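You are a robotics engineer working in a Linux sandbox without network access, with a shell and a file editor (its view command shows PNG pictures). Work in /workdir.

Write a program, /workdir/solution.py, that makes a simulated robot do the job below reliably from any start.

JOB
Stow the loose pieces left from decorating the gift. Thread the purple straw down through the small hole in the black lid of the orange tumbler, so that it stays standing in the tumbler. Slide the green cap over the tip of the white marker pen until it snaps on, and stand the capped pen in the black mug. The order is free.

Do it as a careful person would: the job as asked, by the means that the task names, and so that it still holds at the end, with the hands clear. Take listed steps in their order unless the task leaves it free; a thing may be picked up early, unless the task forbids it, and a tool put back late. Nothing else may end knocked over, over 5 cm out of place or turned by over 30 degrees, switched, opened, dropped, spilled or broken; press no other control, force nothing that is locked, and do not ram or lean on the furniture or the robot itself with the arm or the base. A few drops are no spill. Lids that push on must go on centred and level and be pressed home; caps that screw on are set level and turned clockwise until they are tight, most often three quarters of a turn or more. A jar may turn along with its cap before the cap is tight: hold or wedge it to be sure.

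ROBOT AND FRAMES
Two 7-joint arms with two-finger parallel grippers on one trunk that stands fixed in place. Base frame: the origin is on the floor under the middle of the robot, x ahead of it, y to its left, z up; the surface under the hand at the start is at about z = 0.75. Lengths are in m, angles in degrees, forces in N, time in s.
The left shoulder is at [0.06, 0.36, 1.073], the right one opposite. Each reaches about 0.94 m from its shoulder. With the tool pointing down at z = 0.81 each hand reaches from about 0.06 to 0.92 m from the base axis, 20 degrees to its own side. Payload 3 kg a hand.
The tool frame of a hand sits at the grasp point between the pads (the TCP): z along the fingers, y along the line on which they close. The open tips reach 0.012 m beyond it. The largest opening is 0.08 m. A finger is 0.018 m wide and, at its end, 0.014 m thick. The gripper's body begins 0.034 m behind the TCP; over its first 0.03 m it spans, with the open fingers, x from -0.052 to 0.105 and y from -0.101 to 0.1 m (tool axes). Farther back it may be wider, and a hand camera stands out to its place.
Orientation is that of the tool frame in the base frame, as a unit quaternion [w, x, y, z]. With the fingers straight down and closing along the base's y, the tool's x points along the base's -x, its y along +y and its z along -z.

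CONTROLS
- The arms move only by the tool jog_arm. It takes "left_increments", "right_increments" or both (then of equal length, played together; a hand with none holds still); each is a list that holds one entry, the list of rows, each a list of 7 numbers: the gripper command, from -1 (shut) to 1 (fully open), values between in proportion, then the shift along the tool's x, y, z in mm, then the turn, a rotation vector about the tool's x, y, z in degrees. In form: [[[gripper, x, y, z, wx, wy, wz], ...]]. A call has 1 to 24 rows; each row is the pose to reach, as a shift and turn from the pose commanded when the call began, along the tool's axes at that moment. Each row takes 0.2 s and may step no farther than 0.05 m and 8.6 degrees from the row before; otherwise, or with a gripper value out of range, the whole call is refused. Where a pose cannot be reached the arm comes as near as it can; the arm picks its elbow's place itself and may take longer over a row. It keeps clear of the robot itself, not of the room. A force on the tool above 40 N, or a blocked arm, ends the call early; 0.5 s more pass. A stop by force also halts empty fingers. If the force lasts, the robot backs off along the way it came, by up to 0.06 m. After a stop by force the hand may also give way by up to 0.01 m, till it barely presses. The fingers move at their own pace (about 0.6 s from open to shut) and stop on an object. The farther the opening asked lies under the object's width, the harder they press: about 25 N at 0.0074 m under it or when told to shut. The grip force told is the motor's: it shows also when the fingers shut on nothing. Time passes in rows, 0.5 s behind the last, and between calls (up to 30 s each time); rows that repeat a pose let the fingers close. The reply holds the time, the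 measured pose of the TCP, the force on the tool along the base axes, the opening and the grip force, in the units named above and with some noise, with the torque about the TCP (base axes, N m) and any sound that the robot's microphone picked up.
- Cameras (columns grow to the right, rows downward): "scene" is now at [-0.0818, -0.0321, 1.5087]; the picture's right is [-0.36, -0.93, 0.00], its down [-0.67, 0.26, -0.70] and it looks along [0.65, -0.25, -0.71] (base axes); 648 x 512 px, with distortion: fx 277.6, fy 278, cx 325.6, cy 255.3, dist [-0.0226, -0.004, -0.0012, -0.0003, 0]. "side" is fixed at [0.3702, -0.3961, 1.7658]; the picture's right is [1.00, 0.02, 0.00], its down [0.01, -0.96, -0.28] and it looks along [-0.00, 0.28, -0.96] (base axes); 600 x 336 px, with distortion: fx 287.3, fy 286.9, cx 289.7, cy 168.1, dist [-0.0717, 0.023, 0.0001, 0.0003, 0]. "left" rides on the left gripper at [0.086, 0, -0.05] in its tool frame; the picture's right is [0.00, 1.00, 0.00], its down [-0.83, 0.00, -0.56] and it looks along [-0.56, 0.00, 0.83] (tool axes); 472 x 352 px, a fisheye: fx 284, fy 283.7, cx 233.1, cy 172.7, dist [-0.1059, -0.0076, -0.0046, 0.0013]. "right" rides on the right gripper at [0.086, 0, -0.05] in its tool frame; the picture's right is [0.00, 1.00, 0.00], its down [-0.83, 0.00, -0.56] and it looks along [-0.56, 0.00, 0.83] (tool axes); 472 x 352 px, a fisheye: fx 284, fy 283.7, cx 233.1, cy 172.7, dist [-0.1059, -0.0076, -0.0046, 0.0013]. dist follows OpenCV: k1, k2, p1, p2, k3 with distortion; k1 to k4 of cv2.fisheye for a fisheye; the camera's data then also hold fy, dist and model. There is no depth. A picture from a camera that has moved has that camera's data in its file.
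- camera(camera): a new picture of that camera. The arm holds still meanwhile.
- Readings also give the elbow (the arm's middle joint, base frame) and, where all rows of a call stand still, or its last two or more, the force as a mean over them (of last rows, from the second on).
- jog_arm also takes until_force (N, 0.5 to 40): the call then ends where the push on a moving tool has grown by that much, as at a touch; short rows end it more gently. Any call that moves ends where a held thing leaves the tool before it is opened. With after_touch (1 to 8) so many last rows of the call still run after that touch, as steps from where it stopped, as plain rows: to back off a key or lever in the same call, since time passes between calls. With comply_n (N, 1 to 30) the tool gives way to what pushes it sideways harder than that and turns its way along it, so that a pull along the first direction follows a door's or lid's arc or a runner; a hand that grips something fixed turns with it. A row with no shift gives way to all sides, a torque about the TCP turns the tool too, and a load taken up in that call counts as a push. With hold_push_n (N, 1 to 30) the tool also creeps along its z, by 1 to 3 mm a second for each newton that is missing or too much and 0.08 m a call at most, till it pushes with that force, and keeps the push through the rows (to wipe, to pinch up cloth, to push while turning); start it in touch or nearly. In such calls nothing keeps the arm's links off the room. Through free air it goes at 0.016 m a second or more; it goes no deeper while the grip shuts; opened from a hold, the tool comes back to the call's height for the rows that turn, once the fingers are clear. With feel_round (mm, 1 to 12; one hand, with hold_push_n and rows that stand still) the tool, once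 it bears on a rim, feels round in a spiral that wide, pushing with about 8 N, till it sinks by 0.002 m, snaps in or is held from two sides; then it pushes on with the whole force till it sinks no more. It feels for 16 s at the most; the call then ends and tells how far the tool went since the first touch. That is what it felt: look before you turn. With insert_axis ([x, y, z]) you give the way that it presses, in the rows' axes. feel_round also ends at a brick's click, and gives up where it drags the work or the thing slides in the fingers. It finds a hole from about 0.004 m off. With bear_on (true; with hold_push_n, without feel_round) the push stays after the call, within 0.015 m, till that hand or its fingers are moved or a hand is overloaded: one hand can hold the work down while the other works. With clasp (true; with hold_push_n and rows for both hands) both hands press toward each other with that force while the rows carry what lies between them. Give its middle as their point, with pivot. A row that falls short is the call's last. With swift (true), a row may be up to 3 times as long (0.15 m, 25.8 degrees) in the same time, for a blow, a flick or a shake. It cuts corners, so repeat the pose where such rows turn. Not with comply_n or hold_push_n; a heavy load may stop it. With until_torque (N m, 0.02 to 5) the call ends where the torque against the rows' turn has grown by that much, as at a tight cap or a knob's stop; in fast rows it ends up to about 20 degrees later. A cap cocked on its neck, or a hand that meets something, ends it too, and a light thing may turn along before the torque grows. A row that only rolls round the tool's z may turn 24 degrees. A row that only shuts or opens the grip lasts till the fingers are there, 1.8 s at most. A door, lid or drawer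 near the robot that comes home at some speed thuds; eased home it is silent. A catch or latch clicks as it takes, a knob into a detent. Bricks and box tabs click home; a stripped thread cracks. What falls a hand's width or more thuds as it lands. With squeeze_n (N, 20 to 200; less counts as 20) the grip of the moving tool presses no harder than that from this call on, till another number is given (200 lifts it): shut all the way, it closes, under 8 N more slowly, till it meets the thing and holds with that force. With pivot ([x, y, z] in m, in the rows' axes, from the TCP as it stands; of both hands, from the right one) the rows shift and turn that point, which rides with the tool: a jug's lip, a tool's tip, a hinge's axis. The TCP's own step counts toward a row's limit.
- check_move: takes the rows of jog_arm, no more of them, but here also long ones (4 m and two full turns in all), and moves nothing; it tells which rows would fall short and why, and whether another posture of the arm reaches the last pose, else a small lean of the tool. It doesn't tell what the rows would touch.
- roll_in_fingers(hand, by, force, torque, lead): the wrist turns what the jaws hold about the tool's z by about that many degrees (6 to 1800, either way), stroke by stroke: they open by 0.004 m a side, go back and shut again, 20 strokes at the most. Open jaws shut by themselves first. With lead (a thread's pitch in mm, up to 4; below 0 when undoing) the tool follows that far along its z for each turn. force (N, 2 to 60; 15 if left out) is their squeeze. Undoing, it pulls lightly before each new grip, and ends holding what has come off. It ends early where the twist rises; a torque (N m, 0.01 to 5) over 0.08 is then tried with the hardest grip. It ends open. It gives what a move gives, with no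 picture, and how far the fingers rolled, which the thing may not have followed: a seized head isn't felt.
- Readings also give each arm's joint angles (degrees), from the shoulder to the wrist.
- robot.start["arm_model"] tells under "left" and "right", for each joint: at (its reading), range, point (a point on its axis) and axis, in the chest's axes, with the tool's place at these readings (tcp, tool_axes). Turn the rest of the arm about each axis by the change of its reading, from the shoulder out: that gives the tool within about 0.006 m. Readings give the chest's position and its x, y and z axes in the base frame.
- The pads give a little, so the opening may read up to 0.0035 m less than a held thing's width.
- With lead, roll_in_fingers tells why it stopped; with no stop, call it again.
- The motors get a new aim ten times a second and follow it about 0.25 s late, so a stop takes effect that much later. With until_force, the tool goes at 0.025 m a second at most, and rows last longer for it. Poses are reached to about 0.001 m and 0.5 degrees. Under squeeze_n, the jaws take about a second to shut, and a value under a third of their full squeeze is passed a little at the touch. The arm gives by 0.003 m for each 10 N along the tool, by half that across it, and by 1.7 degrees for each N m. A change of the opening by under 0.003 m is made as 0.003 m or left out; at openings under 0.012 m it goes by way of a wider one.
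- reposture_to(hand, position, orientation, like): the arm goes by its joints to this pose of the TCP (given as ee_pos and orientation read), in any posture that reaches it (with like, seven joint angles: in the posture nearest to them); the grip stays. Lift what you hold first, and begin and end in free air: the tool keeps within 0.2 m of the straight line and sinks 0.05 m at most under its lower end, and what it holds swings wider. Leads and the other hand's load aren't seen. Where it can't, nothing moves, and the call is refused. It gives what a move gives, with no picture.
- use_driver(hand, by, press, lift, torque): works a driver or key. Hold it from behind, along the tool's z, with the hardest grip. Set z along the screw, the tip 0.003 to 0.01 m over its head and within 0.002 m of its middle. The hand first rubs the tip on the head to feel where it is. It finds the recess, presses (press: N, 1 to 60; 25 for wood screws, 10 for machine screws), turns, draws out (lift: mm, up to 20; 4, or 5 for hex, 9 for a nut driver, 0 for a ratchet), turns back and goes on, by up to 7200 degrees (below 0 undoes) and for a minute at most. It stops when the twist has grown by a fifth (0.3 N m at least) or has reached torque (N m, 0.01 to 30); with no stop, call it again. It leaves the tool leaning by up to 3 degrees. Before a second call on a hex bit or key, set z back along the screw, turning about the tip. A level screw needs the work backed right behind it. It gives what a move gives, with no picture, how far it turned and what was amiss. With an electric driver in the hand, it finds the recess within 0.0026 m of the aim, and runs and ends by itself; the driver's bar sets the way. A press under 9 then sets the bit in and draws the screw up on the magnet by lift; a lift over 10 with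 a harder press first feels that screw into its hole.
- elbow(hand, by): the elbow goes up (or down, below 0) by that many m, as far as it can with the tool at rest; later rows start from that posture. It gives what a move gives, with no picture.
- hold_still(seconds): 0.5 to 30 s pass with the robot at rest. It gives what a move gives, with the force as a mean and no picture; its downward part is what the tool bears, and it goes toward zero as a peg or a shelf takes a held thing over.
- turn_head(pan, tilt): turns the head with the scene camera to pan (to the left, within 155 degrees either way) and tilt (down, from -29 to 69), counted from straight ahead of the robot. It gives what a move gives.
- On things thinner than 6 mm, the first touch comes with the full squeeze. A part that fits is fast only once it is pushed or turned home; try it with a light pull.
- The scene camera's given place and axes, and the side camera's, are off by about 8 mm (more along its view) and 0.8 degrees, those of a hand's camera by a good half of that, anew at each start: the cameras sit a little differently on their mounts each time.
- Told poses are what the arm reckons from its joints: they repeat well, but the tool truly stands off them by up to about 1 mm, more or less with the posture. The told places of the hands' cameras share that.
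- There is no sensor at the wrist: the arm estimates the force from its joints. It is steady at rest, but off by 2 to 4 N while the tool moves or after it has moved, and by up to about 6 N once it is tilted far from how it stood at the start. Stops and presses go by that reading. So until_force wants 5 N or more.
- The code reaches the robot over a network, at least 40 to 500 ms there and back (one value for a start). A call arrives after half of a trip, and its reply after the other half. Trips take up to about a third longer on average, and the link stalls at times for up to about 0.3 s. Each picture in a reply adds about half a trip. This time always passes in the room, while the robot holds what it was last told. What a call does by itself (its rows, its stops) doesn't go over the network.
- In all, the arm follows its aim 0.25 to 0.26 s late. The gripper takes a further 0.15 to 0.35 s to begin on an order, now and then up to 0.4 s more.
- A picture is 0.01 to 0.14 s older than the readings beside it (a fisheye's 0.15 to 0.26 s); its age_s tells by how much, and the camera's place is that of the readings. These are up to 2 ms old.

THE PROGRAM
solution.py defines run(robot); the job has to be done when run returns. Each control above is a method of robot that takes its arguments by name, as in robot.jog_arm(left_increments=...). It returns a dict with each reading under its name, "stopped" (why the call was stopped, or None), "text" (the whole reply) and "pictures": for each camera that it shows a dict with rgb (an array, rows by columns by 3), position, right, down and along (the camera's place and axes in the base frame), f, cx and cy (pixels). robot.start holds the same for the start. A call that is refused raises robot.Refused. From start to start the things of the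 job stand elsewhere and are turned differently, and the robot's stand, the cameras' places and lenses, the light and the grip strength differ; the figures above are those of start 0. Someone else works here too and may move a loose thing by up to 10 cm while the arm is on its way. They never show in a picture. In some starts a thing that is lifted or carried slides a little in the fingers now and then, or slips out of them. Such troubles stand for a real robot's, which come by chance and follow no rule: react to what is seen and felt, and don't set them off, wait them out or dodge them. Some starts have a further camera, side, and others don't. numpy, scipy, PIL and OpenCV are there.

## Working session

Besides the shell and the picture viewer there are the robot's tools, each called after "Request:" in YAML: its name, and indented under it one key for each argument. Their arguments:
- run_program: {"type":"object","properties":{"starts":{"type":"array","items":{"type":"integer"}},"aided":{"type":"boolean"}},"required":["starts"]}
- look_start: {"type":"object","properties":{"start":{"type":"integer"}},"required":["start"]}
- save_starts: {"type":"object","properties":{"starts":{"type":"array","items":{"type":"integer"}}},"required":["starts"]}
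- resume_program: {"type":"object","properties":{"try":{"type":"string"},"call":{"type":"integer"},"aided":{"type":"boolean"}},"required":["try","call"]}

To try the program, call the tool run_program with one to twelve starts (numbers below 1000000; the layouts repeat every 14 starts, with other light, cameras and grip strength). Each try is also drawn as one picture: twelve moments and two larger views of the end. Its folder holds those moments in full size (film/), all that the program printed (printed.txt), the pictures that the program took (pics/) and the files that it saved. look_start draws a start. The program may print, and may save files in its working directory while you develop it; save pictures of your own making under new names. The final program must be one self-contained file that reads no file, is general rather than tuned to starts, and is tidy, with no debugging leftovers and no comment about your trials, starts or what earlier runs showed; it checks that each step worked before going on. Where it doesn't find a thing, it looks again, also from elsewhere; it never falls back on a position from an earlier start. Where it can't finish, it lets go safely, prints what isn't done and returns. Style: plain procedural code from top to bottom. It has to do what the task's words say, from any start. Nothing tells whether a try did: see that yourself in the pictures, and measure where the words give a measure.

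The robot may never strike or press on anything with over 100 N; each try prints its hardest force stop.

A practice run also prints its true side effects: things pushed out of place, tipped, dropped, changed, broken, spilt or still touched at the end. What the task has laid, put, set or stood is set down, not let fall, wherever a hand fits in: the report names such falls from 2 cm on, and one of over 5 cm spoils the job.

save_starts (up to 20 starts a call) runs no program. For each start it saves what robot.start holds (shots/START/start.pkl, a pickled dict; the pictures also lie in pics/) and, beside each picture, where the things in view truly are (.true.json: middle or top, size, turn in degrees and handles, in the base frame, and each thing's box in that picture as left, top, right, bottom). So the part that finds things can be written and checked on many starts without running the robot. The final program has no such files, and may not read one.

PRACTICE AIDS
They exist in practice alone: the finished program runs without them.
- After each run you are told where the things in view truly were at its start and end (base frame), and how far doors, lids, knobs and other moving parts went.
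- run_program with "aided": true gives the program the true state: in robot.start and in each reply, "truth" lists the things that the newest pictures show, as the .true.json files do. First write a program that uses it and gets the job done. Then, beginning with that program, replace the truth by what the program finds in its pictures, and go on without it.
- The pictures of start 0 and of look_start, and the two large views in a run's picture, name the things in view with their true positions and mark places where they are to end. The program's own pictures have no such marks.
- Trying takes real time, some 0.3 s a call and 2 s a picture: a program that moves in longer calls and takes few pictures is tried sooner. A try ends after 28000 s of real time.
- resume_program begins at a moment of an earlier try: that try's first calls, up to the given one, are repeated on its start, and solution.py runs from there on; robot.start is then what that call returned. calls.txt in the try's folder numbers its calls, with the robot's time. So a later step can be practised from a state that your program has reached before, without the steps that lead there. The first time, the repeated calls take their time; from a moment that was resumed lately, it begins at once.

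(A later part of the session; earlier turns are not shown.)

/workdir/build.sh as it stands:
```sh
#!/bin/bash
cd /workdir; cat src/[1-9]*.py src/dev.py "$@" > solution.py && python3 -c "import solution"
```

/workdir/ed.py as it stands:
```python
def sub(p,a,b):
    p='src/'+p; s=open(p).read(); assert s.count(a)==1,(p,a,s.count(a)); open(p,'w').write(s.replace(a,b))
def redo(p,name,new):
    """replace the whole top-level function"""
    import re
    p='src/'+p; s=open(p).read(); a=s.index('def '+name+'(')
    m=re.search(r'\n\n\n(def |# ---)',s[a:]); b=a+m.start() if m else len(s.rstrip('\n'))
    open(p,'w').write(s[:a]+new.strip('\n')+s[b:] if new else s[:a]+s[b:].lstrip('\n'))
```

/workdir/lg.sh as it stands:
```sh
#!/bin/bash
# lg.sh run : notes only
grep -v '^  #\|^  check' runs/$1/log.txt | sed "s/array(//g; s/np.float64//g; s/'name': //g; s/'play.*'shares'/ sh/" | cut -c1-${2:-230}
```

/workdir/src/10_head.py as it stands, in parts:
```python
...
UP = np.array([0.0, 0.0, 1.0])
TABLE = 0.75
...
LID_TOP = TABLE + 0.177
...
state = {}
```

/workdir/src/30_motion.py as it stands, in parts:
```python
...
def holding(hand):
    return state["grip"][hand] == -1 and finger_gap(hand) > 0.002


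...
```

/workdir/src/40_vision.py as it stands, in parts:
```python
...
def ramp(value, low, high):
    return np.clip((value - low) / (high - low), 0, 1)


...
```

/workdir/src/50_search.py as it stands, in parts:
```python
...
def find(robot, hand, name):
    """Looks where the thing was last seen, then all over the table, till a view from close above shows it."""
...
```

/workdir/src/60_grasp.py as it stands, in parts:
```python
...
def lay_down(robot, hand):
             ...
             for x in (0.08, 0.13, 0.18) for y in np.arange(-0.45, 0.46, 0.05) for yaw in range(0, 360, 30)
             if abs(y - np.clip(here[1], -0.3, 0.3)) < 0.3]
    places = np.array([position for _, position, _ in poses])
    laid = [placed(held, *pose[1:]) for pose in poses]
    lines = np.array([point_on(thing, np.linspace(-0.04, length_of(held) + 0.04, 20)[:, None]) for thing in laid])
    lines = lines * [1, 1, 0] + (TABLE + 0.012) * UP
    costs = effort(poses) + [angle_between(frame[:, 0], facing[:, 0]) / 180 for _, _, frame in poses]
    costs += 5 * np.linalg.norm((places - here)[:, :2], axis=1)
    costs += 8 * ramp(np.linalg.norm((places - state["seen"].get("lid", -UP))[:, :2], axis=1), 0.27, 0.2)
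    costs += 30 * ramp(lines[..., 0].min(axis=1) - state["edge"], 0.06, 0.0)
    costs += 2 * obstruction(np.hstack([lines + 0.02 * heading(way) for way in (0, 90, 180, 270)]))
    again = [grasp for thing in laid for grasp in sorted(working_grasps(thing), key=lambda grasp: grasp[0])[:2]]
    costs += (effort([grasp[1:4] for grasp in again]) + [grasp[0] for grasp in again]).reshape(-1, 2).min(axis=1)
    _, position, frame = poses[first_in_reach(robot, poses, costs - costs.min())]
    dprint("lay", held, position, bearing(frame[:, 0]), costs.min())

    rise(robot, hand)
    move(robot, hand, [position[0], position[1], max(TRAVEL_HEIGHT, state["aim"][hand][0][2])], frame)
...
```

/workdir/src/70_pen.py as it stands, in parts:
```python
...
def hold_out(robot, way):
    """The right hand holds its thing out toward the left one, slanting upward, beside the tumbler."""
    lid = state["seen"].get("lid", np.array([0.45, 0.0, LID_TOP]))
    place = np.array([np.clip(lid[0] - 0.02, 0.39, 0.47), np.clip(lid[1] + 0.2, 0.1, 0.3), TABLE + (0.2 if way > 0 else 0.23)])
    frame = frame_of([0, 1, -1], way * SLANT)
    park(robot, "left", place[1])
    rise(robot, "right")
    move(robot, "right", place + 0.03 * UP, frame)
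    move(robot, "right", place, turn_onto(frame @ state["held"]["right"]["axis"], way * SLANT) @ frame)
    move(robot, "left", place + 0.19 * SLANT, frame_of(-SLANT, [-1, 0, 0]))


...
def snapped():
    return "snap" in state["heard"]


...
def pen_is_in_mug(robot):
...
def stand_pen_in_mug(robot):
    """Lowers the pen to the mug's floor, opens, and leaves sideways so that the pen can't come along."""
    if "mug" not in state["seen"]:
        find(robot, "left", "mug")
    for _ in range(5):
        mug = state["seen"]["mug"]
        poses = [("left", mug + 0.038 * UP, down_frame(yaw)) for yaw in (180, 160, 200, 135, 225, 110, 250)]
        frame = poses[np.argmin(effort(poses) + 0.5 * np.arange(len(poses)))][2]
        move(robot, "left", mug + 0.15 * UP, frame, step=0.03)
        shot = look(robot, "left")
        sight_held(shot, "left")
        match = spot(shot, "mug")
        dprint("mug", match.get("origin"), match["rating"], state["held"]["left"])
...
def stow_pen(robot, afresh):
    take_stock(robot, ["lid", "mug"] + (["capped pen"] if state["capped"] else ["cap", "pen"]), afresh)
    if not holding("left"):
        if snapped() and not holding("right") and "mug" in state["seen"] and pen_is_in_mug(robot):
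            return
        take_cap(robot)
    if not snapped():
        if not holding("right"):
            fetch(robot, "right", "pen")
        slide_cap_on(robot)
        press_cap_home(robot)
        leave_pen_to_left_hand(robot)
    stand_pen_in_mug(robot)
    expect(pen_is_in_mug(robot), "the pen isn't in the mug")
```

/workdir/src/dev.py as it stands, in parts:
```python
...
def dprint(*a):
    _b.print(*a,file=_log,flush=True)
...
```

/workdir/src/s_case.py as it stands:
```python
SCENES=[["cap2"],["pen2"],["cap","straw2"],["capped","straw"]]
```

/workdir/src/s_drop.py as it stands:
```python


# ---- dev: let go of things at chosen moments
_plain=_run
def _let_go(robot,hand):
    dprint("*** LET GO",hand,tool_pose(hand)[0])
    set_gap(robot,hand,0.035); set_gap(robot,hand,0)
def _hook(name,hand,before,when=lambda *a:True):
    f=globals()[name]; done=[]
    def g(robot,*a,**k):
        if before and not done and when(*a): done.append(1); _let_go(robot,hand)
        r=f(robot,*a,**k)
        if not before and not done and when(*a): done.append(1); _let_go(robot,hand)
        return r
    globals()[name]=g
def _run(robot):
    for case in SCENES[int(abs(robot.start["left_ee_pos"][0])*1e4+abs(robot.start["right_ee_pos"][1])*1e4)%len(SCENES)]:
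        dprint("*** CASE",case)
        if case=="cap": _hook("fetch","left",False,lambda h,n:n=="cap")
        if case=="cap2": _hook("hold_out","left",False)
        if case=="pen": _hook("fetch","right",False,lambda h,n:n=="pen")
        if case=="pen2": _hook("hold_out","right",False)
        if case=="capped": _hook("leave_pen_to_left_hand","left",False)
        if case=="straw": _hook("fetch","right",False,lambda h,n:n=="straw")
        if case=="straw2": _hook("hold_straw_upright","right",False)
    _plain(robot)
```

```bash
cd /workdir && grep -n "missed" runs/017_start10/log.txt | head -1; n=$(grep -n "missed" runs/017_start10/log.txt | head -1 | cut -d: -f1); sed -n "$((n-14)),$((n+14))p" runs/017_start10/log.txt | cut -c1-260
```

```text
70:Setback: the fingers missed the pen
  #44 camera left idx 48 [('traw', [0.503, -0.404, 0.754], -30.0, 0), (' pen', [0.411, 0.298, 0.758], 0.0, 90), (' cap', [0.53, 0.224, 0.759], 128.0, 90)]
  #45 84.0 l 9 [0.4994, 0.5737, 0.9899] F [-0.2, -1.2, 0.0] gap 0.0 [-11  -4 -15 136  -1  48 -25]  
  check right hand would fall short: row 5, 6 (row 5: joint 7 at its end (1 is at the shoulder); short by 0.009 m and 1.0 degrees; another posture of the arm 
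  check every row is in reach
grasp pen right 8 14 [0.41   0.2734 0.7631] 97.62386901170483 1.8604764517872159 [ 4.   5.   2.2  3.1 12.3 14.2  1.6  2.6  1.9  2.8  2.8  3.8  4.6  5.6]
  #46 89.6 r 19 [0.4103, 0.273, 0.9904] F [-1.0, 1.1, -1.0] gap 0.0355 [104  60 -71  75  56  81 119]  
  #47 92.3 r 7 [0.4093, 0.2741, 0.8486] F [0.0, 0.7, 0.7] gap 0.0355 [102  68 -62  79  62  69 116]  
  #48 camera right idx 54 [('traw', [0.503, -0.404, 0.754], -30.0, 0), (' pen', [0.411, 0.298, 0.758], 0.0, 90), (' cap', [0.53, 0.224, 0.759], 128.0, 90)]
closer [-0.0007  0.0025 -0.0001] [0.928]
  #49 93.5 r 2 [0.409, 0.2768, 0.8384] F [-1.0, 1.7, 0.8] gap 0.0355 [102  69 -62  78  62  69 117]  
  #50 97.3 r 16 [0.4092, 0.2765, 0.7631] F [-1.0, 1.3, 0.0] gap 0.0355 [ 99  75 -57  75  65  64 116] {'until_force': 7} 
  #51 99.2 r 3 [0.4091, 0.2765, 0.7632] F [-1.0, 1.3, -0.1] gap 0.0 [ 99  75 -57  75  65  64 116]  
  #52 100.8 r 3 [0.4091, 0.2765, 0.7632] F [-1.0, 1.1, 0.0] gap 0.036 [ 99  75 -57  75  65  64 116]  

Setback: the fingers missed the pen
  #53 hold_still {'seconds': 1} [98.9, 75.4, -57.1, 75.2, 65.2, 63.6, 116.4]
  #54 103.9 l 3 [0.4996, 0.5736, 0.9898] F [-0.2, -0.1, 0.0] gap 0.04 [-11  -4 -15 136  -1  48 -25]  
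  #55 105.3 l 4 [0.5, 0.5734, 1.0496] F [1.1, -0.2, -0.1] gap 0.04 [-11  -9 -14 132  -2  57 -24]  
  #56 108.4 r 13 [0.4087, 0.2763, 1.0498] F [-0.2, 0.2, -0.7] gap 0.036 [103  63 -82  69  62  92 119]  
  #57 109.6 l 3 [0.5003, 0.5757, 0.9896] F [0.6, 0.0, 0.0] gap 0.04 [-11  -4 -15 136  -1  48 -25]  
  #58 113.9 r 19 [0.4991, -0.4202, 0.9897] F [-0.8, 1.0, -1.1] gap 0.036 [ 105   27 -114  143   31   54  -31]  
  #59 reposture_to {'hand': 'right', 'position': [0.5, -0.42, 0.99], 'orientation': [-0.0, 6.123233995736766e-17, 1.0, 0.0], 'like': [0, -15, 0, 145, 0, 50, 0]} [-1.2, -11.4, -6.6, 144.4, -1.5, 46.8, -6.6]
  #60 119.6 l 6 [0.4265, 0.4997, 1.145] F [-0.3, -0.2, 0.0] gap 0.04 [ -9 -19  -8 126  -8  90 -15]  
  #61 camera left idx 67 [('traw', [0.503, -0.404, 0.754], -30.0, 0), (' pen', [0.395, 0.356, 0.758], 0.0, 90)]
  #62 121.6 r 6 [0.4265, -0.4993, 1.146] F [-0.2, 2.3, 0.2] gap 0.036 [ -6 -19 -10 125  -8  91 -14]  
  #63 camera right idx 69 [('traw', [0.503, -0.404, 0.754], -30.0, 0), (' pen', [0.395, 0.356, 0.758], 0.0, 90)]
  #64 124.0 l 9 [0.4259, 0.1996, 1.1452] F [1.1, 0.0, -0.1] gap 0.04 [  5 -18  14 124   9  91  16]  
  #65 camera left idx 71 [('traw', [0.503, -0.404, 0.754], -30.0, 0), (' pen', [0.395, 0.356, 0.758], 0.0, 90), (' cap', [0.53, 0.224, 0.759], 128.0, 90)]
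  #66 126.5 r 9 [0.4261, -0.1989, 1.145] F [-1.4, 2.1, 0.4] gap 0.036 [  8 -18  11 124   9  91  17]  
```

```bash
cd /workdir && ./build.sh src/s_drop.py src/s_case.py
```

```text
(no output)
```

Request:
run_program:
  starts: [7,12,0,8,13]
  aided: true

```text
start 7: the program ran to its end; ended at 485 s after 286 calls; force stops 0; side effects: none; picture: runs/018_start7/film.png
truly, at the start (base frame, m): straw middle [0.329, -0.304, 0.754], turned 166.0 degrees; straw hole top [0.4, -0.05, 0.754], turned -100.0 degrees; marker pen middle [0.349, 0.179, 0.758], turned 1.0 degrees; mug top [0.503, 0.217, 0.757], turned 156.0 degrees; pouch of peanut butter cups middle [0.605, -0.225, 0.847], turned -112.0 degrees; candy corn plush toy middle [0.703, 0.192, 0.894]; mug middle [0.487, 0.224, 0.797], turned 156.0 degrees; tumbler lid middle [0.4, -0.05, 0.92], turned -90.0 degrees; black bath bomb box middle [0.698, 0.152, 0.804], turned -79.0 degrees; navy box lid middle [0.806, 0.166, 0.862], turned -78.0 degrees; halloween tumbler middle [0.4, -0.05, 0.836], turned -90.0 degrees; pouch of crispy chocolates middle [0.75, -0.315, 0.845], turned -102.0 degrees; wooden gift tag middle [0.54, 0.375, 0.752], turned -82.0 degrees; wooden gift tag middle [0.62, 0.4, 0.752], turned -140.0 degrees; navy gift box middle [0.806, 0.166, 0.816], turned -78.0 degrees; bath bomb box flap middle [0.723, 0.028, 0.803], turned to 0.0 degrees (shut 0.0, open 150.0)
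truly, at the end (base frame, m): straw middle [0.4, -0.051, 0.869], turned 70.0 degrees; straw hole top [0.4, -0.05, 0.754], turned -100.0 degrees; marker pen middle [0.334, -0.375, 0.758], turned 61.0 degrees; mug top [0.503, 0.217, 0.757], turned 156.0 degrees; wooden gift tag middle [0.54, 0.375, 0.752], turned -82.0 degrees; mug middle [0.487, 0.224, 0.797], turned 156.0 degrees; wooden gift tag middle [0.62, 0.4, 0.752], turned -140.0 degrees; pouch of peanut butter cups middle [0.605, -0.225, 0.847], turned -112.0 degrees; wrapped peanut butter cup middle [0.614, -0.596, 0.762], turned 70.0 degrees; wrapped peanut butter cup middle [0.598, -0.637, 0.762], turned 110.0 degrees; candy bowl middle [0.63, -0.625, 0.781], turned -90.0 degrees; candy jar lid middle [0.75, -0.5, 0.862], turned -90.0 degrees; tumbler lid middle [0.4, -0.05, 0.92], turned -90.0 degrees; wrapped peanut butter cup middle [0.652, -0.6, 0.762], turned 30.0 degrees; wrapped peanut butter cup middle [0.633, -0.629, 0.762], turned -90.0 degrees; pouch of crispy chocolates middle [0.75, -0.315, 0.845], turned -102.0 degrees
truly, parts that move: bath bomb box flap turns from 0 (shut) to 150 (open) degrees: 0 at the start, 0 to 0 on the way, 0 at the end
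Setback: the cap slipped out
Setback: there is no room for the hand
Setback: there is no room for the hand
Setback: there is no room for the hand
Setback: there is no room for the hand
Setback: there is no room for the hand
Setback: there is no room for the hand
Setback: there is no room for the hand
Not done: the capped pen is not in the mug

start 12: the program ran to its end; ended at 968 s after 555 calls; force stops 0; side effects: none; picture: runs/018_start12/film.png
truly, at the start (base frame, m): straw middle [0.413, -0.474, 0.754], turned 89.0 degrees; straw hole top [0.45, -0.1, 0.754], turned -100.0 degrees; marker pen middle [0.399, 0.129, 0.758], turned 1.0 degrees; mug top [0.568, 0.169, 0.757], turned -76.0 degrees; tumbler lid middle [0.45, -0.1, 0.92], turned -90.0 degrees; mug middle [0.572, 0.152, 0.797], turned -76.0 degrees; pouch of peanut butter cups middle [0.655, -0.275, 0.847], turned -112.0 degrees; marker cap middle [0.417, 0.16, 0.773], turned -90.0 degrees; halloween tumbler middle [0.45, -0.1, 0.836], turned -90.0 degrees; black bath bomb box middle [0.748, 0.102, 0.804], turned -79.0 degrees; candy corn plush toy middle [0.753, 0.142, 0.894]; bath bomb box flap middle [0.773, -0.022, 0.803], turned to 0.0 degrees (shut 0.0, open 150.0); pouch of crispy chocolates middle [0.8, -0.365, 0.845], turned -102.0 degrees; wooden gift tag middle [0.59, 0.325, 0.752], turned -82.0 degrees; navy box lid middle [0.856, 0.116, 0.862], turned -78.0 degrees; candy jar lid middle [0.8, -0.55, 0.862], turned -90.0 degrees
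truly, at the end (base frame, m): straw middle [0.449, -0.1, 0.869], turned -31.0 degrees; straw hole top [0.45, -0.1, 0.754], turned -100.0 degrees; marker pen middle [0.359, 0.077, 0.758], turned -179.0 degrees; mug top [0.568, 0.169, 0.757], turned -76.0 degrees; wooden gift tag middle [0.59, 0.325, 0.752], turned -82.0 degrees; pouch of peanut butter cups middle [0.655, -0.275, 0.847], turned -112.0 degrees; tumbler lid middle [0.45, -0.1, 0.92], turned -90.0 degrees; wooden gift tag middle [0.67, 0.35, 0.752], turned -140.0 degrees; mug middle [0.572, 0.152, 0.797], turned -76.0 degrees; halloween tumbler middle [0.45, -0.1, 0.836], turned -90.0 degrees; boo basket middle [0.715, 0.61, 0.846], turned -87.0 degrees; pouch of crispy chocolates middle [0.8, -0.365, 0.845], turned -102.0 degrees; candy jar lid middle [0.8, -0.55, 0.862], turned -90.0 degrees; wrapped peanut butter cup middle [0.648, -0.687, 0.762], turned 110.0 degrees; candy bowl middle [0.68, -0.675, 0.781], turned -90.0 degrees; wrapped peanut butter cup middle [0.703, -0.649, 0.762], turned 30.0 degrees
truly, parts that move: bath bomb box flap turns from 0 (shut) to 150 (open) degrees: 0 at the start, 0 to 0 on the way, 0 at the end
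Setback: the cap slipped out
Setback: the cap is nowhere to be seen
Setback: the cap is nowhere to be seen
Setback: the cap is nowhere to be seen
Setback: the cap is nowhere to be seen
Setback: the cap is nowhere to be seen
Setback: the cap is nowhere to be seen
Setback: the cap is nowhere to be seen
Not done: the capped pen is not in the mug

start 0: the program ran to its end; ended at 379 s after 209 calls; force stops 0; side effects: none; picture: runs/018_start0/film.png
truly, at the start (base frame, m): straw middle [0.422, -0.481, 0.754], turned -157.0 degrees; straw hole top [0.45, -0.1, 0.754], turned -100.0 degrees; marker pen middle [0.399, 0.129, 0.758], turned 1.0 degrees; mug top [0.583, 0.191, 0.757], turned -89.0 degrees; mug middle [0.583, 0.173, 0.797], turned -89.0 degrees; candy corn plush toy middle [0.753, 0.142, 0.894]; tumbler lid middle [0.45, -0.1, 0.92], turned -90.0 degrees; wooden gift tag middle [0.59, 0.325, 0.752], turned -82.0 degrees; black bath bomb box middle [0.748, 0.102, 0.804], turned -79.0 degrees; pouch of peanut butter cups middle [0.655, -0.275, 0.847], turned -112.0 degrees; wooden gift tag middle [0.67, 0.35, 0.752], turned -140.0 degrees; halloween tumbler middle [0.45, -0.1, 0.836], turned -90.0 degrees; marker cap middle [0.417, 0.16, 0.773], turned -90.0 degrees; navy box lid middle [0.856, 0.116, 0.862], turned -78.0 degrees; navy gift box middle [0.856, 0.116, 0.816], turned -78.0 degrees; bath bomb box flap middle [0.773, -0.022, 0.803], turned to 0.0 degrees (shut 0.0, open 150.0)
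truly, at the end (base frame, m): straw middle [0.45, -0.1, 0.869], turned -127.0 degrees; straw hole top [0.45, -0.1, 0.754], turned -100.0 degrees; marker pen middle [0.584, 0.19, 0.816], turned 75.0 degrees; marker cap middle [0.584, 0.19, 0.868], turned -20.0 degrees; wooden gift tag middle [0.59, 0.325, 0.752], turned -82.0 degrees; pouch of peanut butter cups middle [0.655, -0.275, 0.847], turned -112.0 degrees; tumbler lid middle [0.45, -0.1, 0.92], turned -90.0 degrees; wooden gift tag middle [0.67, 0.35, 0.752], turned -140.0 degrees; mug middle [0.583, 0.173, 0.797], turned -89.0 degrees; halloween tumbler middle [0.45, -0.1, 0.836], turned -90.0 degrees; boo basket middle [0.715, 0.61, 0.846], turned -87.0 degrees; wrapped peanut butter cup middle [0.664, -0.646, 0.762], turned 70.0 degrees; pouch of crispy chocolates middle [0.8, -0.365, 0.845], turned -102.0 degrees; candy jar lid middle [0.8, -0.55, 0.862], turned -90.0 degrees; wrapped peanut butter cup middle [0.648, -0.687, 0.762], turned 110.0 degrees; candy bowl middle [0.68, -0.675, 0.781], turned -90.0 degrees
truly, parts that move: bath bomb box flap turns from 0 (shut) to 150 (open) degrees: 0 at the start, 0 to 0 on the way, 0 at the end
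Setback: the capped pen can't be made out in the fingers
Setback: the straw slipped out

start 8: the program ran to its end; ended at 392 s after 196 calls; force stops 0; side effects: none; picture: runs/018_start8/film.png
truly, at the start (base frame, m): straw middle [0.404, -0.322, 0.754], turned -62.0 degrees; straw hole top [0.45, 0.0, 0.754], turned -100.0 degrees; marker pen middle [0.399, 0.229, 0.758], turned 1.0 degrees; mug top [0.543, 0.294, 0.757], turned 28.0 degrees; pouch of peanut butter cups middle [0.655, -0.175, 0.847], turned -112.0 degrees; mug middle [0.559, 0.302, 0.797], turned 28.0 degrees; tumbler lid middle [0.45, 0.0, 0.92], turned -90.0 degrees; candy corn plush toy middle [0.753, 0.242, 0.894]; pouch of crispy chocolates middle [0.8, -0.265, 0.845], turned -102.0 degrees; marker cap middle [0.417, 0.26, 0.773], turned -90.0 degrees; black bath bomb box middle [0.748, 0.202, 0.804], turned -79.0 degrees; halloween tumbler middle [0.45, 0.0, 0.836], turned -90.0 degrees; candy jar lid middle [0.8, -0.45, 0.862], turned -90.0 degrees; wooden gift tag middle [0.59, 0.425, 0.752], turned -82.0 degrees; navy box lid middle [0.856, 0.216, 0.862], turned -78.0 degrees; bath bomb box flap middle [0.773, 0.078, 0.803], turned to 0.0 degrees (shut 0.0, open 150.0)
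truly, at the end (base frame, m): straw middle [0.45, 0.0, 0.869], turned -175.0 degrees; straw hole top [0.45, 0.0, 0.754], turned -100.0 degrees; marker pen middle [0.544, 0.295, 0.816], turned -61.0 degrees; mug top [0.543, 0.294, 0.757], turned 28.0 degrees; marker cap middle [0.544, 0.295, 0.868], turned -107.0 degrees; mug middle [0.559, 0.302, 0.797], turned 28.0 degrees; wooden gift tag middle [0.59, 0.425, 0.752], turned -82.0 degrees; wooden gift tag middle [0.67, 0.45, 0.752], turned -140.0 degrees; wrapped peanut butter cup middle [0.664, -0.546, 0.762], turned 70.0 degrees; wrapped peanut butter cup middle [0.648, -0.587, 0.762], turned 110.0 degrees; candy bowl middle [0.68, -0.575, 0.781], turned -90.0 degrees; pouch of peanut butter cups middle [0.655, -0.175, 0.847], turned -112.0 degrees; wrapped peanut butter cup middle [0.683, -0.579, 0.762], turned -90.0 degrees; wrapped peanut butter cup middle [0.702, -0.55, 0.762], turned 30.0 degrees; candy jar lid middle [0.8, -0.45, 0.862], turned -90.0 degrees; wrapped peanut butter cup middle [0.691, -0.609, 0.762], turned -50.0 degrees
truly, parts that move: bath bomb box flap turns from 0 (shut) to 150 (open) degrees: 0 at the start, 0 to 0 on the way, 0 at the end
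Setback: the left hand couldn't rise (the held thing left the tool)
Setback: the cap slipped out
Setback: the straw slipped out

start 13: the program ran to its end; ended at 352 s after 173 calls; force stops 0; side effects: none; picture: runs/018_start13/film.png
truly, at the start (base frame, m): straw middle [0.428, -0.413, 0.754], turned 9.0 degrees; straw hole top [0.4, -0.05, 0.754], turned -100.0 degrees; marker pen middle [0.349, 0.179, 0.758], turned 1.0 degrees; mug top [0.506, 0.269, 0.757], turned -66.0 degrees; pouch of peanut butter cups middle [0.605, -0.225, 0.847], turned -112.0 degrees; mug middle [0.513, 0.253, 0.797], turned -66.0 degrees; pouch of crispy chocolates middle [0.75, -0.315, 0.845], turned -102.0 degrees; candy corn plush toy middle [0.703, 0.192, 0.894]; marker cap middle [0.367, 0.21, 0.773], turned -90.0 degrees; wooden gift tag middle [0.54, 0.375, 0.752], turned -82.0 degrees; candy jar lid middle [0.75, -0.5, 0.862], turned -90.0 degrees; black bath bomb box middle [0.698, 0.152, 0.804], turned -79.0 degrees; wooden gift tag middle [0.62, 0.4, 0.752], turned -140.0 degrees; tumbler lid middle [0.4, -0.05, 0.92], turned -90.0 degrees; candy jar middle [0.75, -0.5, 0.807], turned -90.0 degrees; navy box lid middle [0.806, 0.166, 0.862], turned -78.0 degrees
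truly, at the end (base frame, m): straw middle [0.4, -0.05, 0.869], turned 66.0 degrees; straw hole top [0.4, -0.05, 0.754], turned -100.0 degrees; marker pen middle [0.507, 0.268, 0.816], turned -87.0 degrees; mug top [0.506, 0.269, 0.757], turned -66.0 degrees; marker cap middle [0.507, 0.268, 0.868], turned -108.0 degrees; mug middle [0.513, 0.253, 0.797], turned -66.0 degrees; wooden gift tag middle [0.54, 0.375, 0.752], turned -82.0 degrees; wooden gift tag middle [0.62, 0.4, 0.752], turned -140.0 degrees; pouch of peanut butter cups middle [0.605, -0.225, 0.847], turned -112.0 degrees; wrapped peanut butter cup middle [0.614, -0.596, 0.762], turned 70.0 degrees; wrapped peanut butter cup middle [0.598, -0.637, 0.762], turned 110.0 degrees; candy bowl middle [0.63, -0.625, 0.781], turned -90.0 degrees; candy jar lid middle [0.75, -0.5, 0.862], turned -90.0 degrees; tumbler lid middle [0.4, -0.05, 0.92], turned -90.0 degrees; wrapped peanut butter cup middle [0.652, -0.6, 0.762], turned 30.0 degrees; wrapped peanut butter cup middle [0.633, -0.629, 0.762], turned -90.0 degrees
truly, parts that move: bath bomb box flap turns from 0 (shut) to 150 (open) degrees: 0 at the start, 0 to 0 on the way, 0 at the end
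Setback: the cap slipped out
Setback: the straw slipped out
```

```bash
cd /workdir && grep "camera" runs/018_start7/log.txt | sed -n '14,22p' | cut -c1-200; ./lg.sh 018_start7 170 | grep -v '^$\|^sight\|^held' | head -12; grep "camera" runs/018_start12/log.txt | sed -n '8,22p' | cut -c1-200; grep "heard" runs/018_start12/log.txt | cut -c1-200
```

```text
  #50 camera right idx 52 [('traw', [0.329, -0.304, 0.754], 166.0, 0), (' pen', [0.408, -0.499, 1.149], 1.0, 72)]
  #52 camera left idx 54 [('traw', [0.329, -0.304, 0.754], 166.0, 0), (' pen', [0.408, -0.499, 1.149], 1.0, 72), (' cap', [0.398, -0.006, 0.774], -99.0, 2)]
  #54 camera right idx 56 [('traw', [0.329, -0.304, 0.754], 166.0, 0), (' pen', [0.407, -0.199, 1.149], 1.0, 72), (' cap', [0.398, -0.006, 0.774], -99.0, 2)]
  #65 camera left idx 68 [('traw', [0.329, -0.304, 0.754], 166.0, 0), (' pen', [0.398, -0.437, 0.758], 60.0, 90), (' cap', [0.398, -0.006, 0.774], -99.0, 2)]
  #67 camera left idx 70 [('traw', [0.329, -0.304, 0.754], 166.0, 0), (' pen', [0.398, -0.437, 0.758], 60.0, 90), (' cap', [0.398, -0.006, 0.774], -99.0, 2)]
  #69 camera left idx 72 [('traw', [0.329, -0.304, 0.754], 166.0, 0), (' pen', [0.398, -0.437, 0.758], 60.0, 90), (' cap', [0.398, -0.006, 0.774], -99.0, 2)]
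  #71 camera left idx 74 [('traw', [0.329, -0.304, 0.754], 166.0, 0), (' pen', [0.398, -0.437, 0.758], 60.0, 90), (' cap', [0.398, -0.006, 0.774], -99.0, 2)]
  #73 camera left idx 76 [('traw', [0.329, -0.304, 0.754], 166.0, 0), (' pen', [0.398, -0.437, 0.758], 60.0, 90), (' cap', [0.398, -0.006, 0.774], -99.0, 2)]
  #80 camera left idx 83 [('traw', [0.329, -0.304, 0.754], 166.0, 0), (' pen', [0.398, -0.437, 0.758], 60.0, 90)]
*** CASE cap2
grasp cap left 12 24 [0.3682 0.2082 0.788 ] 180.0 0.4413827553325811 [54.5 53.1 29.4  6.2 10.9 48.3 56.4 54.7 51.  11.3  6.8  5.8  0.4  0.6  3.8  0.9  9.5 47.8 56.5 55.7 
closer [-0.0008  0.0014  0.    ] [0.9565]
grasp pen right 6 14 [0.3499 0.1555 0.7631] 90.78787434814797 1.0 [3.4 4.2 1.6 2.4 6.9 8.9 1.  1.8 1.2 2.  2.2 7.3 3.9 9.9]
closer [ 0.0006 -0.0004  0.    ] [0.9242]
*** LET GO left [0.3903 0.2812 1.0845]
Setback: the cap slipped out
lay {'pen', 'origin': [-0.037 , -0.0001,  0.0017]), 'axis': [ 1.    , -0.0035,  0.0036])} [ 0.411  -0.45    0.7631] 150.0 1.6623245319584603
Setback: there is no room for the hand
Setback: there is no room for the hand
Setback: there is no room for the hand
Setback: there is no room for the hand
  #18 camera left idx 19 [('traw', [0.413, -0.474, 0.754], 89.0, 0), (' pen', [0.399, 0.129, 0.758], 1.0, 90), (' cap', [0.417, 0.16, 0.773], -90.0, 0)]
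  #25 camera right idx 26 [('traw', [0.413, -0.474, 0.754], 89.0, 0), (' pen', [0.399, 0.129, 0.758], 1.0, 90), (' cap', [0.45, 0.426, 0.975], -119.0, 0)]
  #28 camera right idx 30 [('traw', [0.413, -0.474, 0.754], 89.0, 0), (' pen', [0.399, 0.129, 0.758], 1.0, 90), (' cap', [0.45, 0.426, 0.975], -119.0, 0)]
  #38 camera left idx 40 [('traw', [0.413, -0.474, 0.754], 89.0, 0), (' pen', [0.43, 0.12, 0.963], -67.0, 45), (' cap', [0.505, -0.064, 0.759], -178.0, 90)]
  #39 camera right idx 41 [('traw', [0.413, -0.474, 0.754], 89.0, 0), (' pen', [0.43, 0.12, 0.963], -67.0, 45), (' cap', [0.505, -0.064, 0.759], -178.0, 90)]
  #49 camera left idx 51 [('traw', [0.413, -0.474, 0.754], 89.0, 0), (' pen', [0.426, -0.419, 0.986], 91.0, 90), (' cap', [0.505, -0.064, 0.759], -178.0, 90)]
  #51 camera right idx 53 [('traw', [0.413, -0.474, 0.754], 89.0, 0), (' pen', [0.404, -0.5, 1.148], 46.0, 73)]
  #53 camera left idx 55 [('traw', [0.413, -0.474, 0.754], 89.0, 0), (' pen', [0.404, -0.5, 1.148], 46.0, 73)]
  #55 camera right idx 57 [('traw', [0.413, -0.474, 0.754], 89.0, 0), (' pen', [0.403, -0.199, 1.149], 46.0, 73), (' cap', [0.505, -0.064, 0.759], -178.0, 90)]
  #65 camera left idx 68 [('traw', [0.413, -0.474, 0.754], 89.0, 0), (' pen', [0.359, 0.077, 0.758], -179.0, 90), (' cap', [0.505, -0.064, 0.759], -178.0, 90)]
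  #67 camera left idx 70 [('traw', [0.413, -0.474, 0.754], 89.0, 0), (' pen', [0.359, 0.077, 0.758], -179.0, 90), (' cap', [0.505, -0.064, 0.759], -178.0, 90)]
  #69 camera left idx 72 [('traw', [0.413, -0.474, 0.754], 89.0, 0), (' pen', [0.359, 0.077, 0.758], -179.0, 90), (' cap', [0.505, -0.064, 0.759], -178.0, 90)]
  #71 camera left idx 74 [('traw', [0.413, -0.474, 0.754], 89.0, 0), (' pen', [0.359, 0.077, 0.758], -179.0, 90), (' cap', [0.505, -0.064, 0.759], -178.0, 90)]
  #73 camera left idx 76 [('traw', [0.413, -0.474, 0.754], 89.0, 0), (' pen', [0.359, 0.077, 0.758], -179.0, 90), (' cap', [0.505, -0.064, 0.759], -178.0, 90)]
  #75 camera left idx 78 [('traw', [0.413, -0.474, 0.754], 89.0, 0), (' pen', [0.359, 0.077, 0.758], -179.0, 90), (' cap', [0.505, -0.064, 0.759], -178.0, 90)]
  #36 73.8 l 3 [0.4294, 0.2344, 1.0847] F [-0.7, 1.8, -2.4] gap 0.0353 [ 23 -31 -20 152  41  60 -17]  {'heard': 'thud'}
```

```bash
cd /workdir && cat > /tmp/e7.py <<'EOF'
import sys; sys.path.insert(0,'/workdir')
from ed import *
sub('70_pen.py','''    lid = state["seen"].get("lid", np.array([0.45, 0.0, LID_TOP]))
    place = np.array([np.clip(lid[0] - 0.02, 0.39, 0.47), np.clip(lid[1] + 0.2, 0.1, 0.3), TABLE + (0.2 if way > 0 else 0.23)])
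''','''    lid, height = state["seen"]["lid"], 0.2 if way > 0 else 0.23
    place = np.array([np.clip(lid[0] - 0.02, 0.39, 0.47), np.clip(lid[1] + 0.2, 0.1, 0.3), TABLE + height])
''')
sub('70_pen.py','''    if "mug" not in state["seen"]:
        find(robot, "left", "mug")
    for _ in range(5):''','''    for _ in range(5):''')
sub('70_pen.py','''    if not holding("left"):
        if snapped() and not holding("right") and "mug" in state["seen"] and pen_is_in_mug(robot):''','''    for name in ("lid", "mug"):
        if name not in state["seen"]:
            find(robot, "left", name)
    if not holding("left"):
        if snapped() and not holding("right") and pen_is_in_mug(robot):''')
sub('60_grasp.py','''    costs += 8 * ramp(np.linalg.norm((places - state["seen"].get("lid", -UP))[:, :2], axis=1), 0.27, 0.2)
''','''    if "lid" in state["seen"]:
        costs += 8 * ramp(np.linalg.norm((places - state["seen"]["lid"])[:, :2], axis=1), 0.27, 0.2)
''')
EOF
python3 /tmp/e7.py; cat > final.sh <<'EOF'
#!/bin/bash
cd /workdir; cat src/[1-9]*.py | grep -v '^ *dprint(' > ${1:-solution.py}
EOF
chmod +x final.sh; ./final.sh /tmp/f.py; awk 'length>120{print FILENAME": "FNR": "$0}' src/[1-9]*.py | grep -v dprint
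```

```text
src/40_vision.py: 99:                 half = np.linspace(np.arcsin(neighbour / radius) + 0.15 if step else 0.15, 1.1 + 5 * radius, int(2 + 300 * radius))
src/40_vision.py: 148:         slopes = np.column_stack([(misfit(numbers + nudge) - misfit(numbers - nudge)) * 50 for nudge in np.diag(spread / 100)])
src/40_vision.py: 152:             change = -np.linalg.solve(weighted @ slopes + 2 * np.eye(len(spread)), weighted @ errors + 2 * numbers / spread)
src/40_vision.py: 160:     return {**shot, "place": shot["place"] + shot["axes"] @ numbers[:3], "axes": shot["axes"] @ turn_matrix(numbers[3:])}
src/40_vision.py: 171:             yield {**thing, "origin": pivot + frame @ own[:3] + turn @ (thing["origin"] - pivot), "axis": turn @ thing["axis"]}
src/40_vision.py: 175:         return [(shot, *outline(shot, SHAPES[thing["name"]], thing["origin"], thing["axis"], thing.get("gripped", np.inf)))
src/40_vision.py: 179:     numbers, shares = fit(edges_of, np.concatenate([thing["play"][2] for thing in things] + [slack] * len(shots)), reaches)
src/40_vision.py: 226:         numbers, (share,) = fit(lambda own: [(remounted(shot, own), *edges)], [0.005] * 3 + [0.007] * 3, (30, 15, 6, 3, 3))
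src/50_search.py: 42:     inside = np.minimum(ring(shot, "white", centres, 0.02).mean(axis=1), ring(shot, "white", centres, 0.033).mean(axis=1))
src/50_search.py: 51:     inside = np.minimum(ring(shot, "black", centres, 0.025).mean(axis=1), ring(shot, "black", centres, 0.044).mean(axis=1))
src/50_search.py: 59:     scores, origins, axes = mug_guesses(shot) if name == "mug" else lid_guesses(shot) if name == "lid" else rod_guesses(shot, name)
src/60_grasp.py: 31:     state["held"][hand] = {"name": thing["name"], "origin": frame.T @ (thing["origin"] - position), "axis": frame.T @ thing["axis"]}
src/60_grasp.py: 53:     """For each group of points, a cost for those that no recent picture shows with only cloth or the thing behind them."""
src/60_grasp.py: 98:         gaps = np.linalg.norm((np.array([(position + flange) / 2, flange, wrist]) - state["seen"]["lid"])[:, :2], axis=1)
src/60_grasp.py: 118:         return [(abs(yaw - 180) / 90, "left", point_on(thing, CAP_GRIP), down_frame(yaw), thing) for yaw in range(0, 360, 15)]
src/60_grasp.py: 124:     return [(cost, "right", skimming(point_on(way, GRIP[name] + shift), frame), frame, way) for cost, way, shift, frame in options]
src/60_grasp.py: 133:     options = [((turn / 13) ** 2 + pitch / 10 + 20 * abs(distance - end / 2), point_on(thing, distance), yaw + way + turn, pitch)
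src/60_grasp.py: 289:     grid = np.meshgrid(np.arange(-45.0, 46), [-1.2, 0, 1.2], np.arange(-0.03, 0.031, 0.003), np.arange(-0.008, 0.009, 0.004))
src/70_pen.py: 67:             glide(robot, "left", state["aim"]["left"][0] + 0.003 * in_hand("left")["axis"], step=0.001, until_force=force)
src/70_pen.py: 113:     """How well a shot shows the top of the named thing, with its foot within radius of a place and leaning up to tilt."""
src/70_pen.py: 114:     grid = np.meshgrid(np.linspace(0, radius, 4), np.arange(0.0, 360, 30), np.linspace(0, tilt, 14), np.arange(0.0, 360, 8))
src/70_pen.py: 155:     expect(touched and point_on(in_hand("left"), CAPPED_LENGTH)[2] < MUG_FLOOR + 0.012, "the pen didn't reach the mug's floor")
src/70_pen.py: 156:     mug, = refine([look(robot, "left")], [on_table({"name": "mug", "origin": state["seen"]["mug"], "axis": UP})], (12, 6, 3))
src/80_straw.py: 26:     yaw = next((yaw for yaw in (90, 105) if np.linalg.norm((hole - 0.22 * heading(yaw) - SHOULDER["right"])[:2]) > 0.31), 120)
src/90_run.py: 38:     """Runs a step till it goes through. It starts with empty hands, and again so after the same setback twice running."""
src/90_run.py: 59:     state.update(reading=robot.start, heard="", views=[], blocked=[], seen={}, held={}, edge=0.25, capped=False, carried=False,
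```

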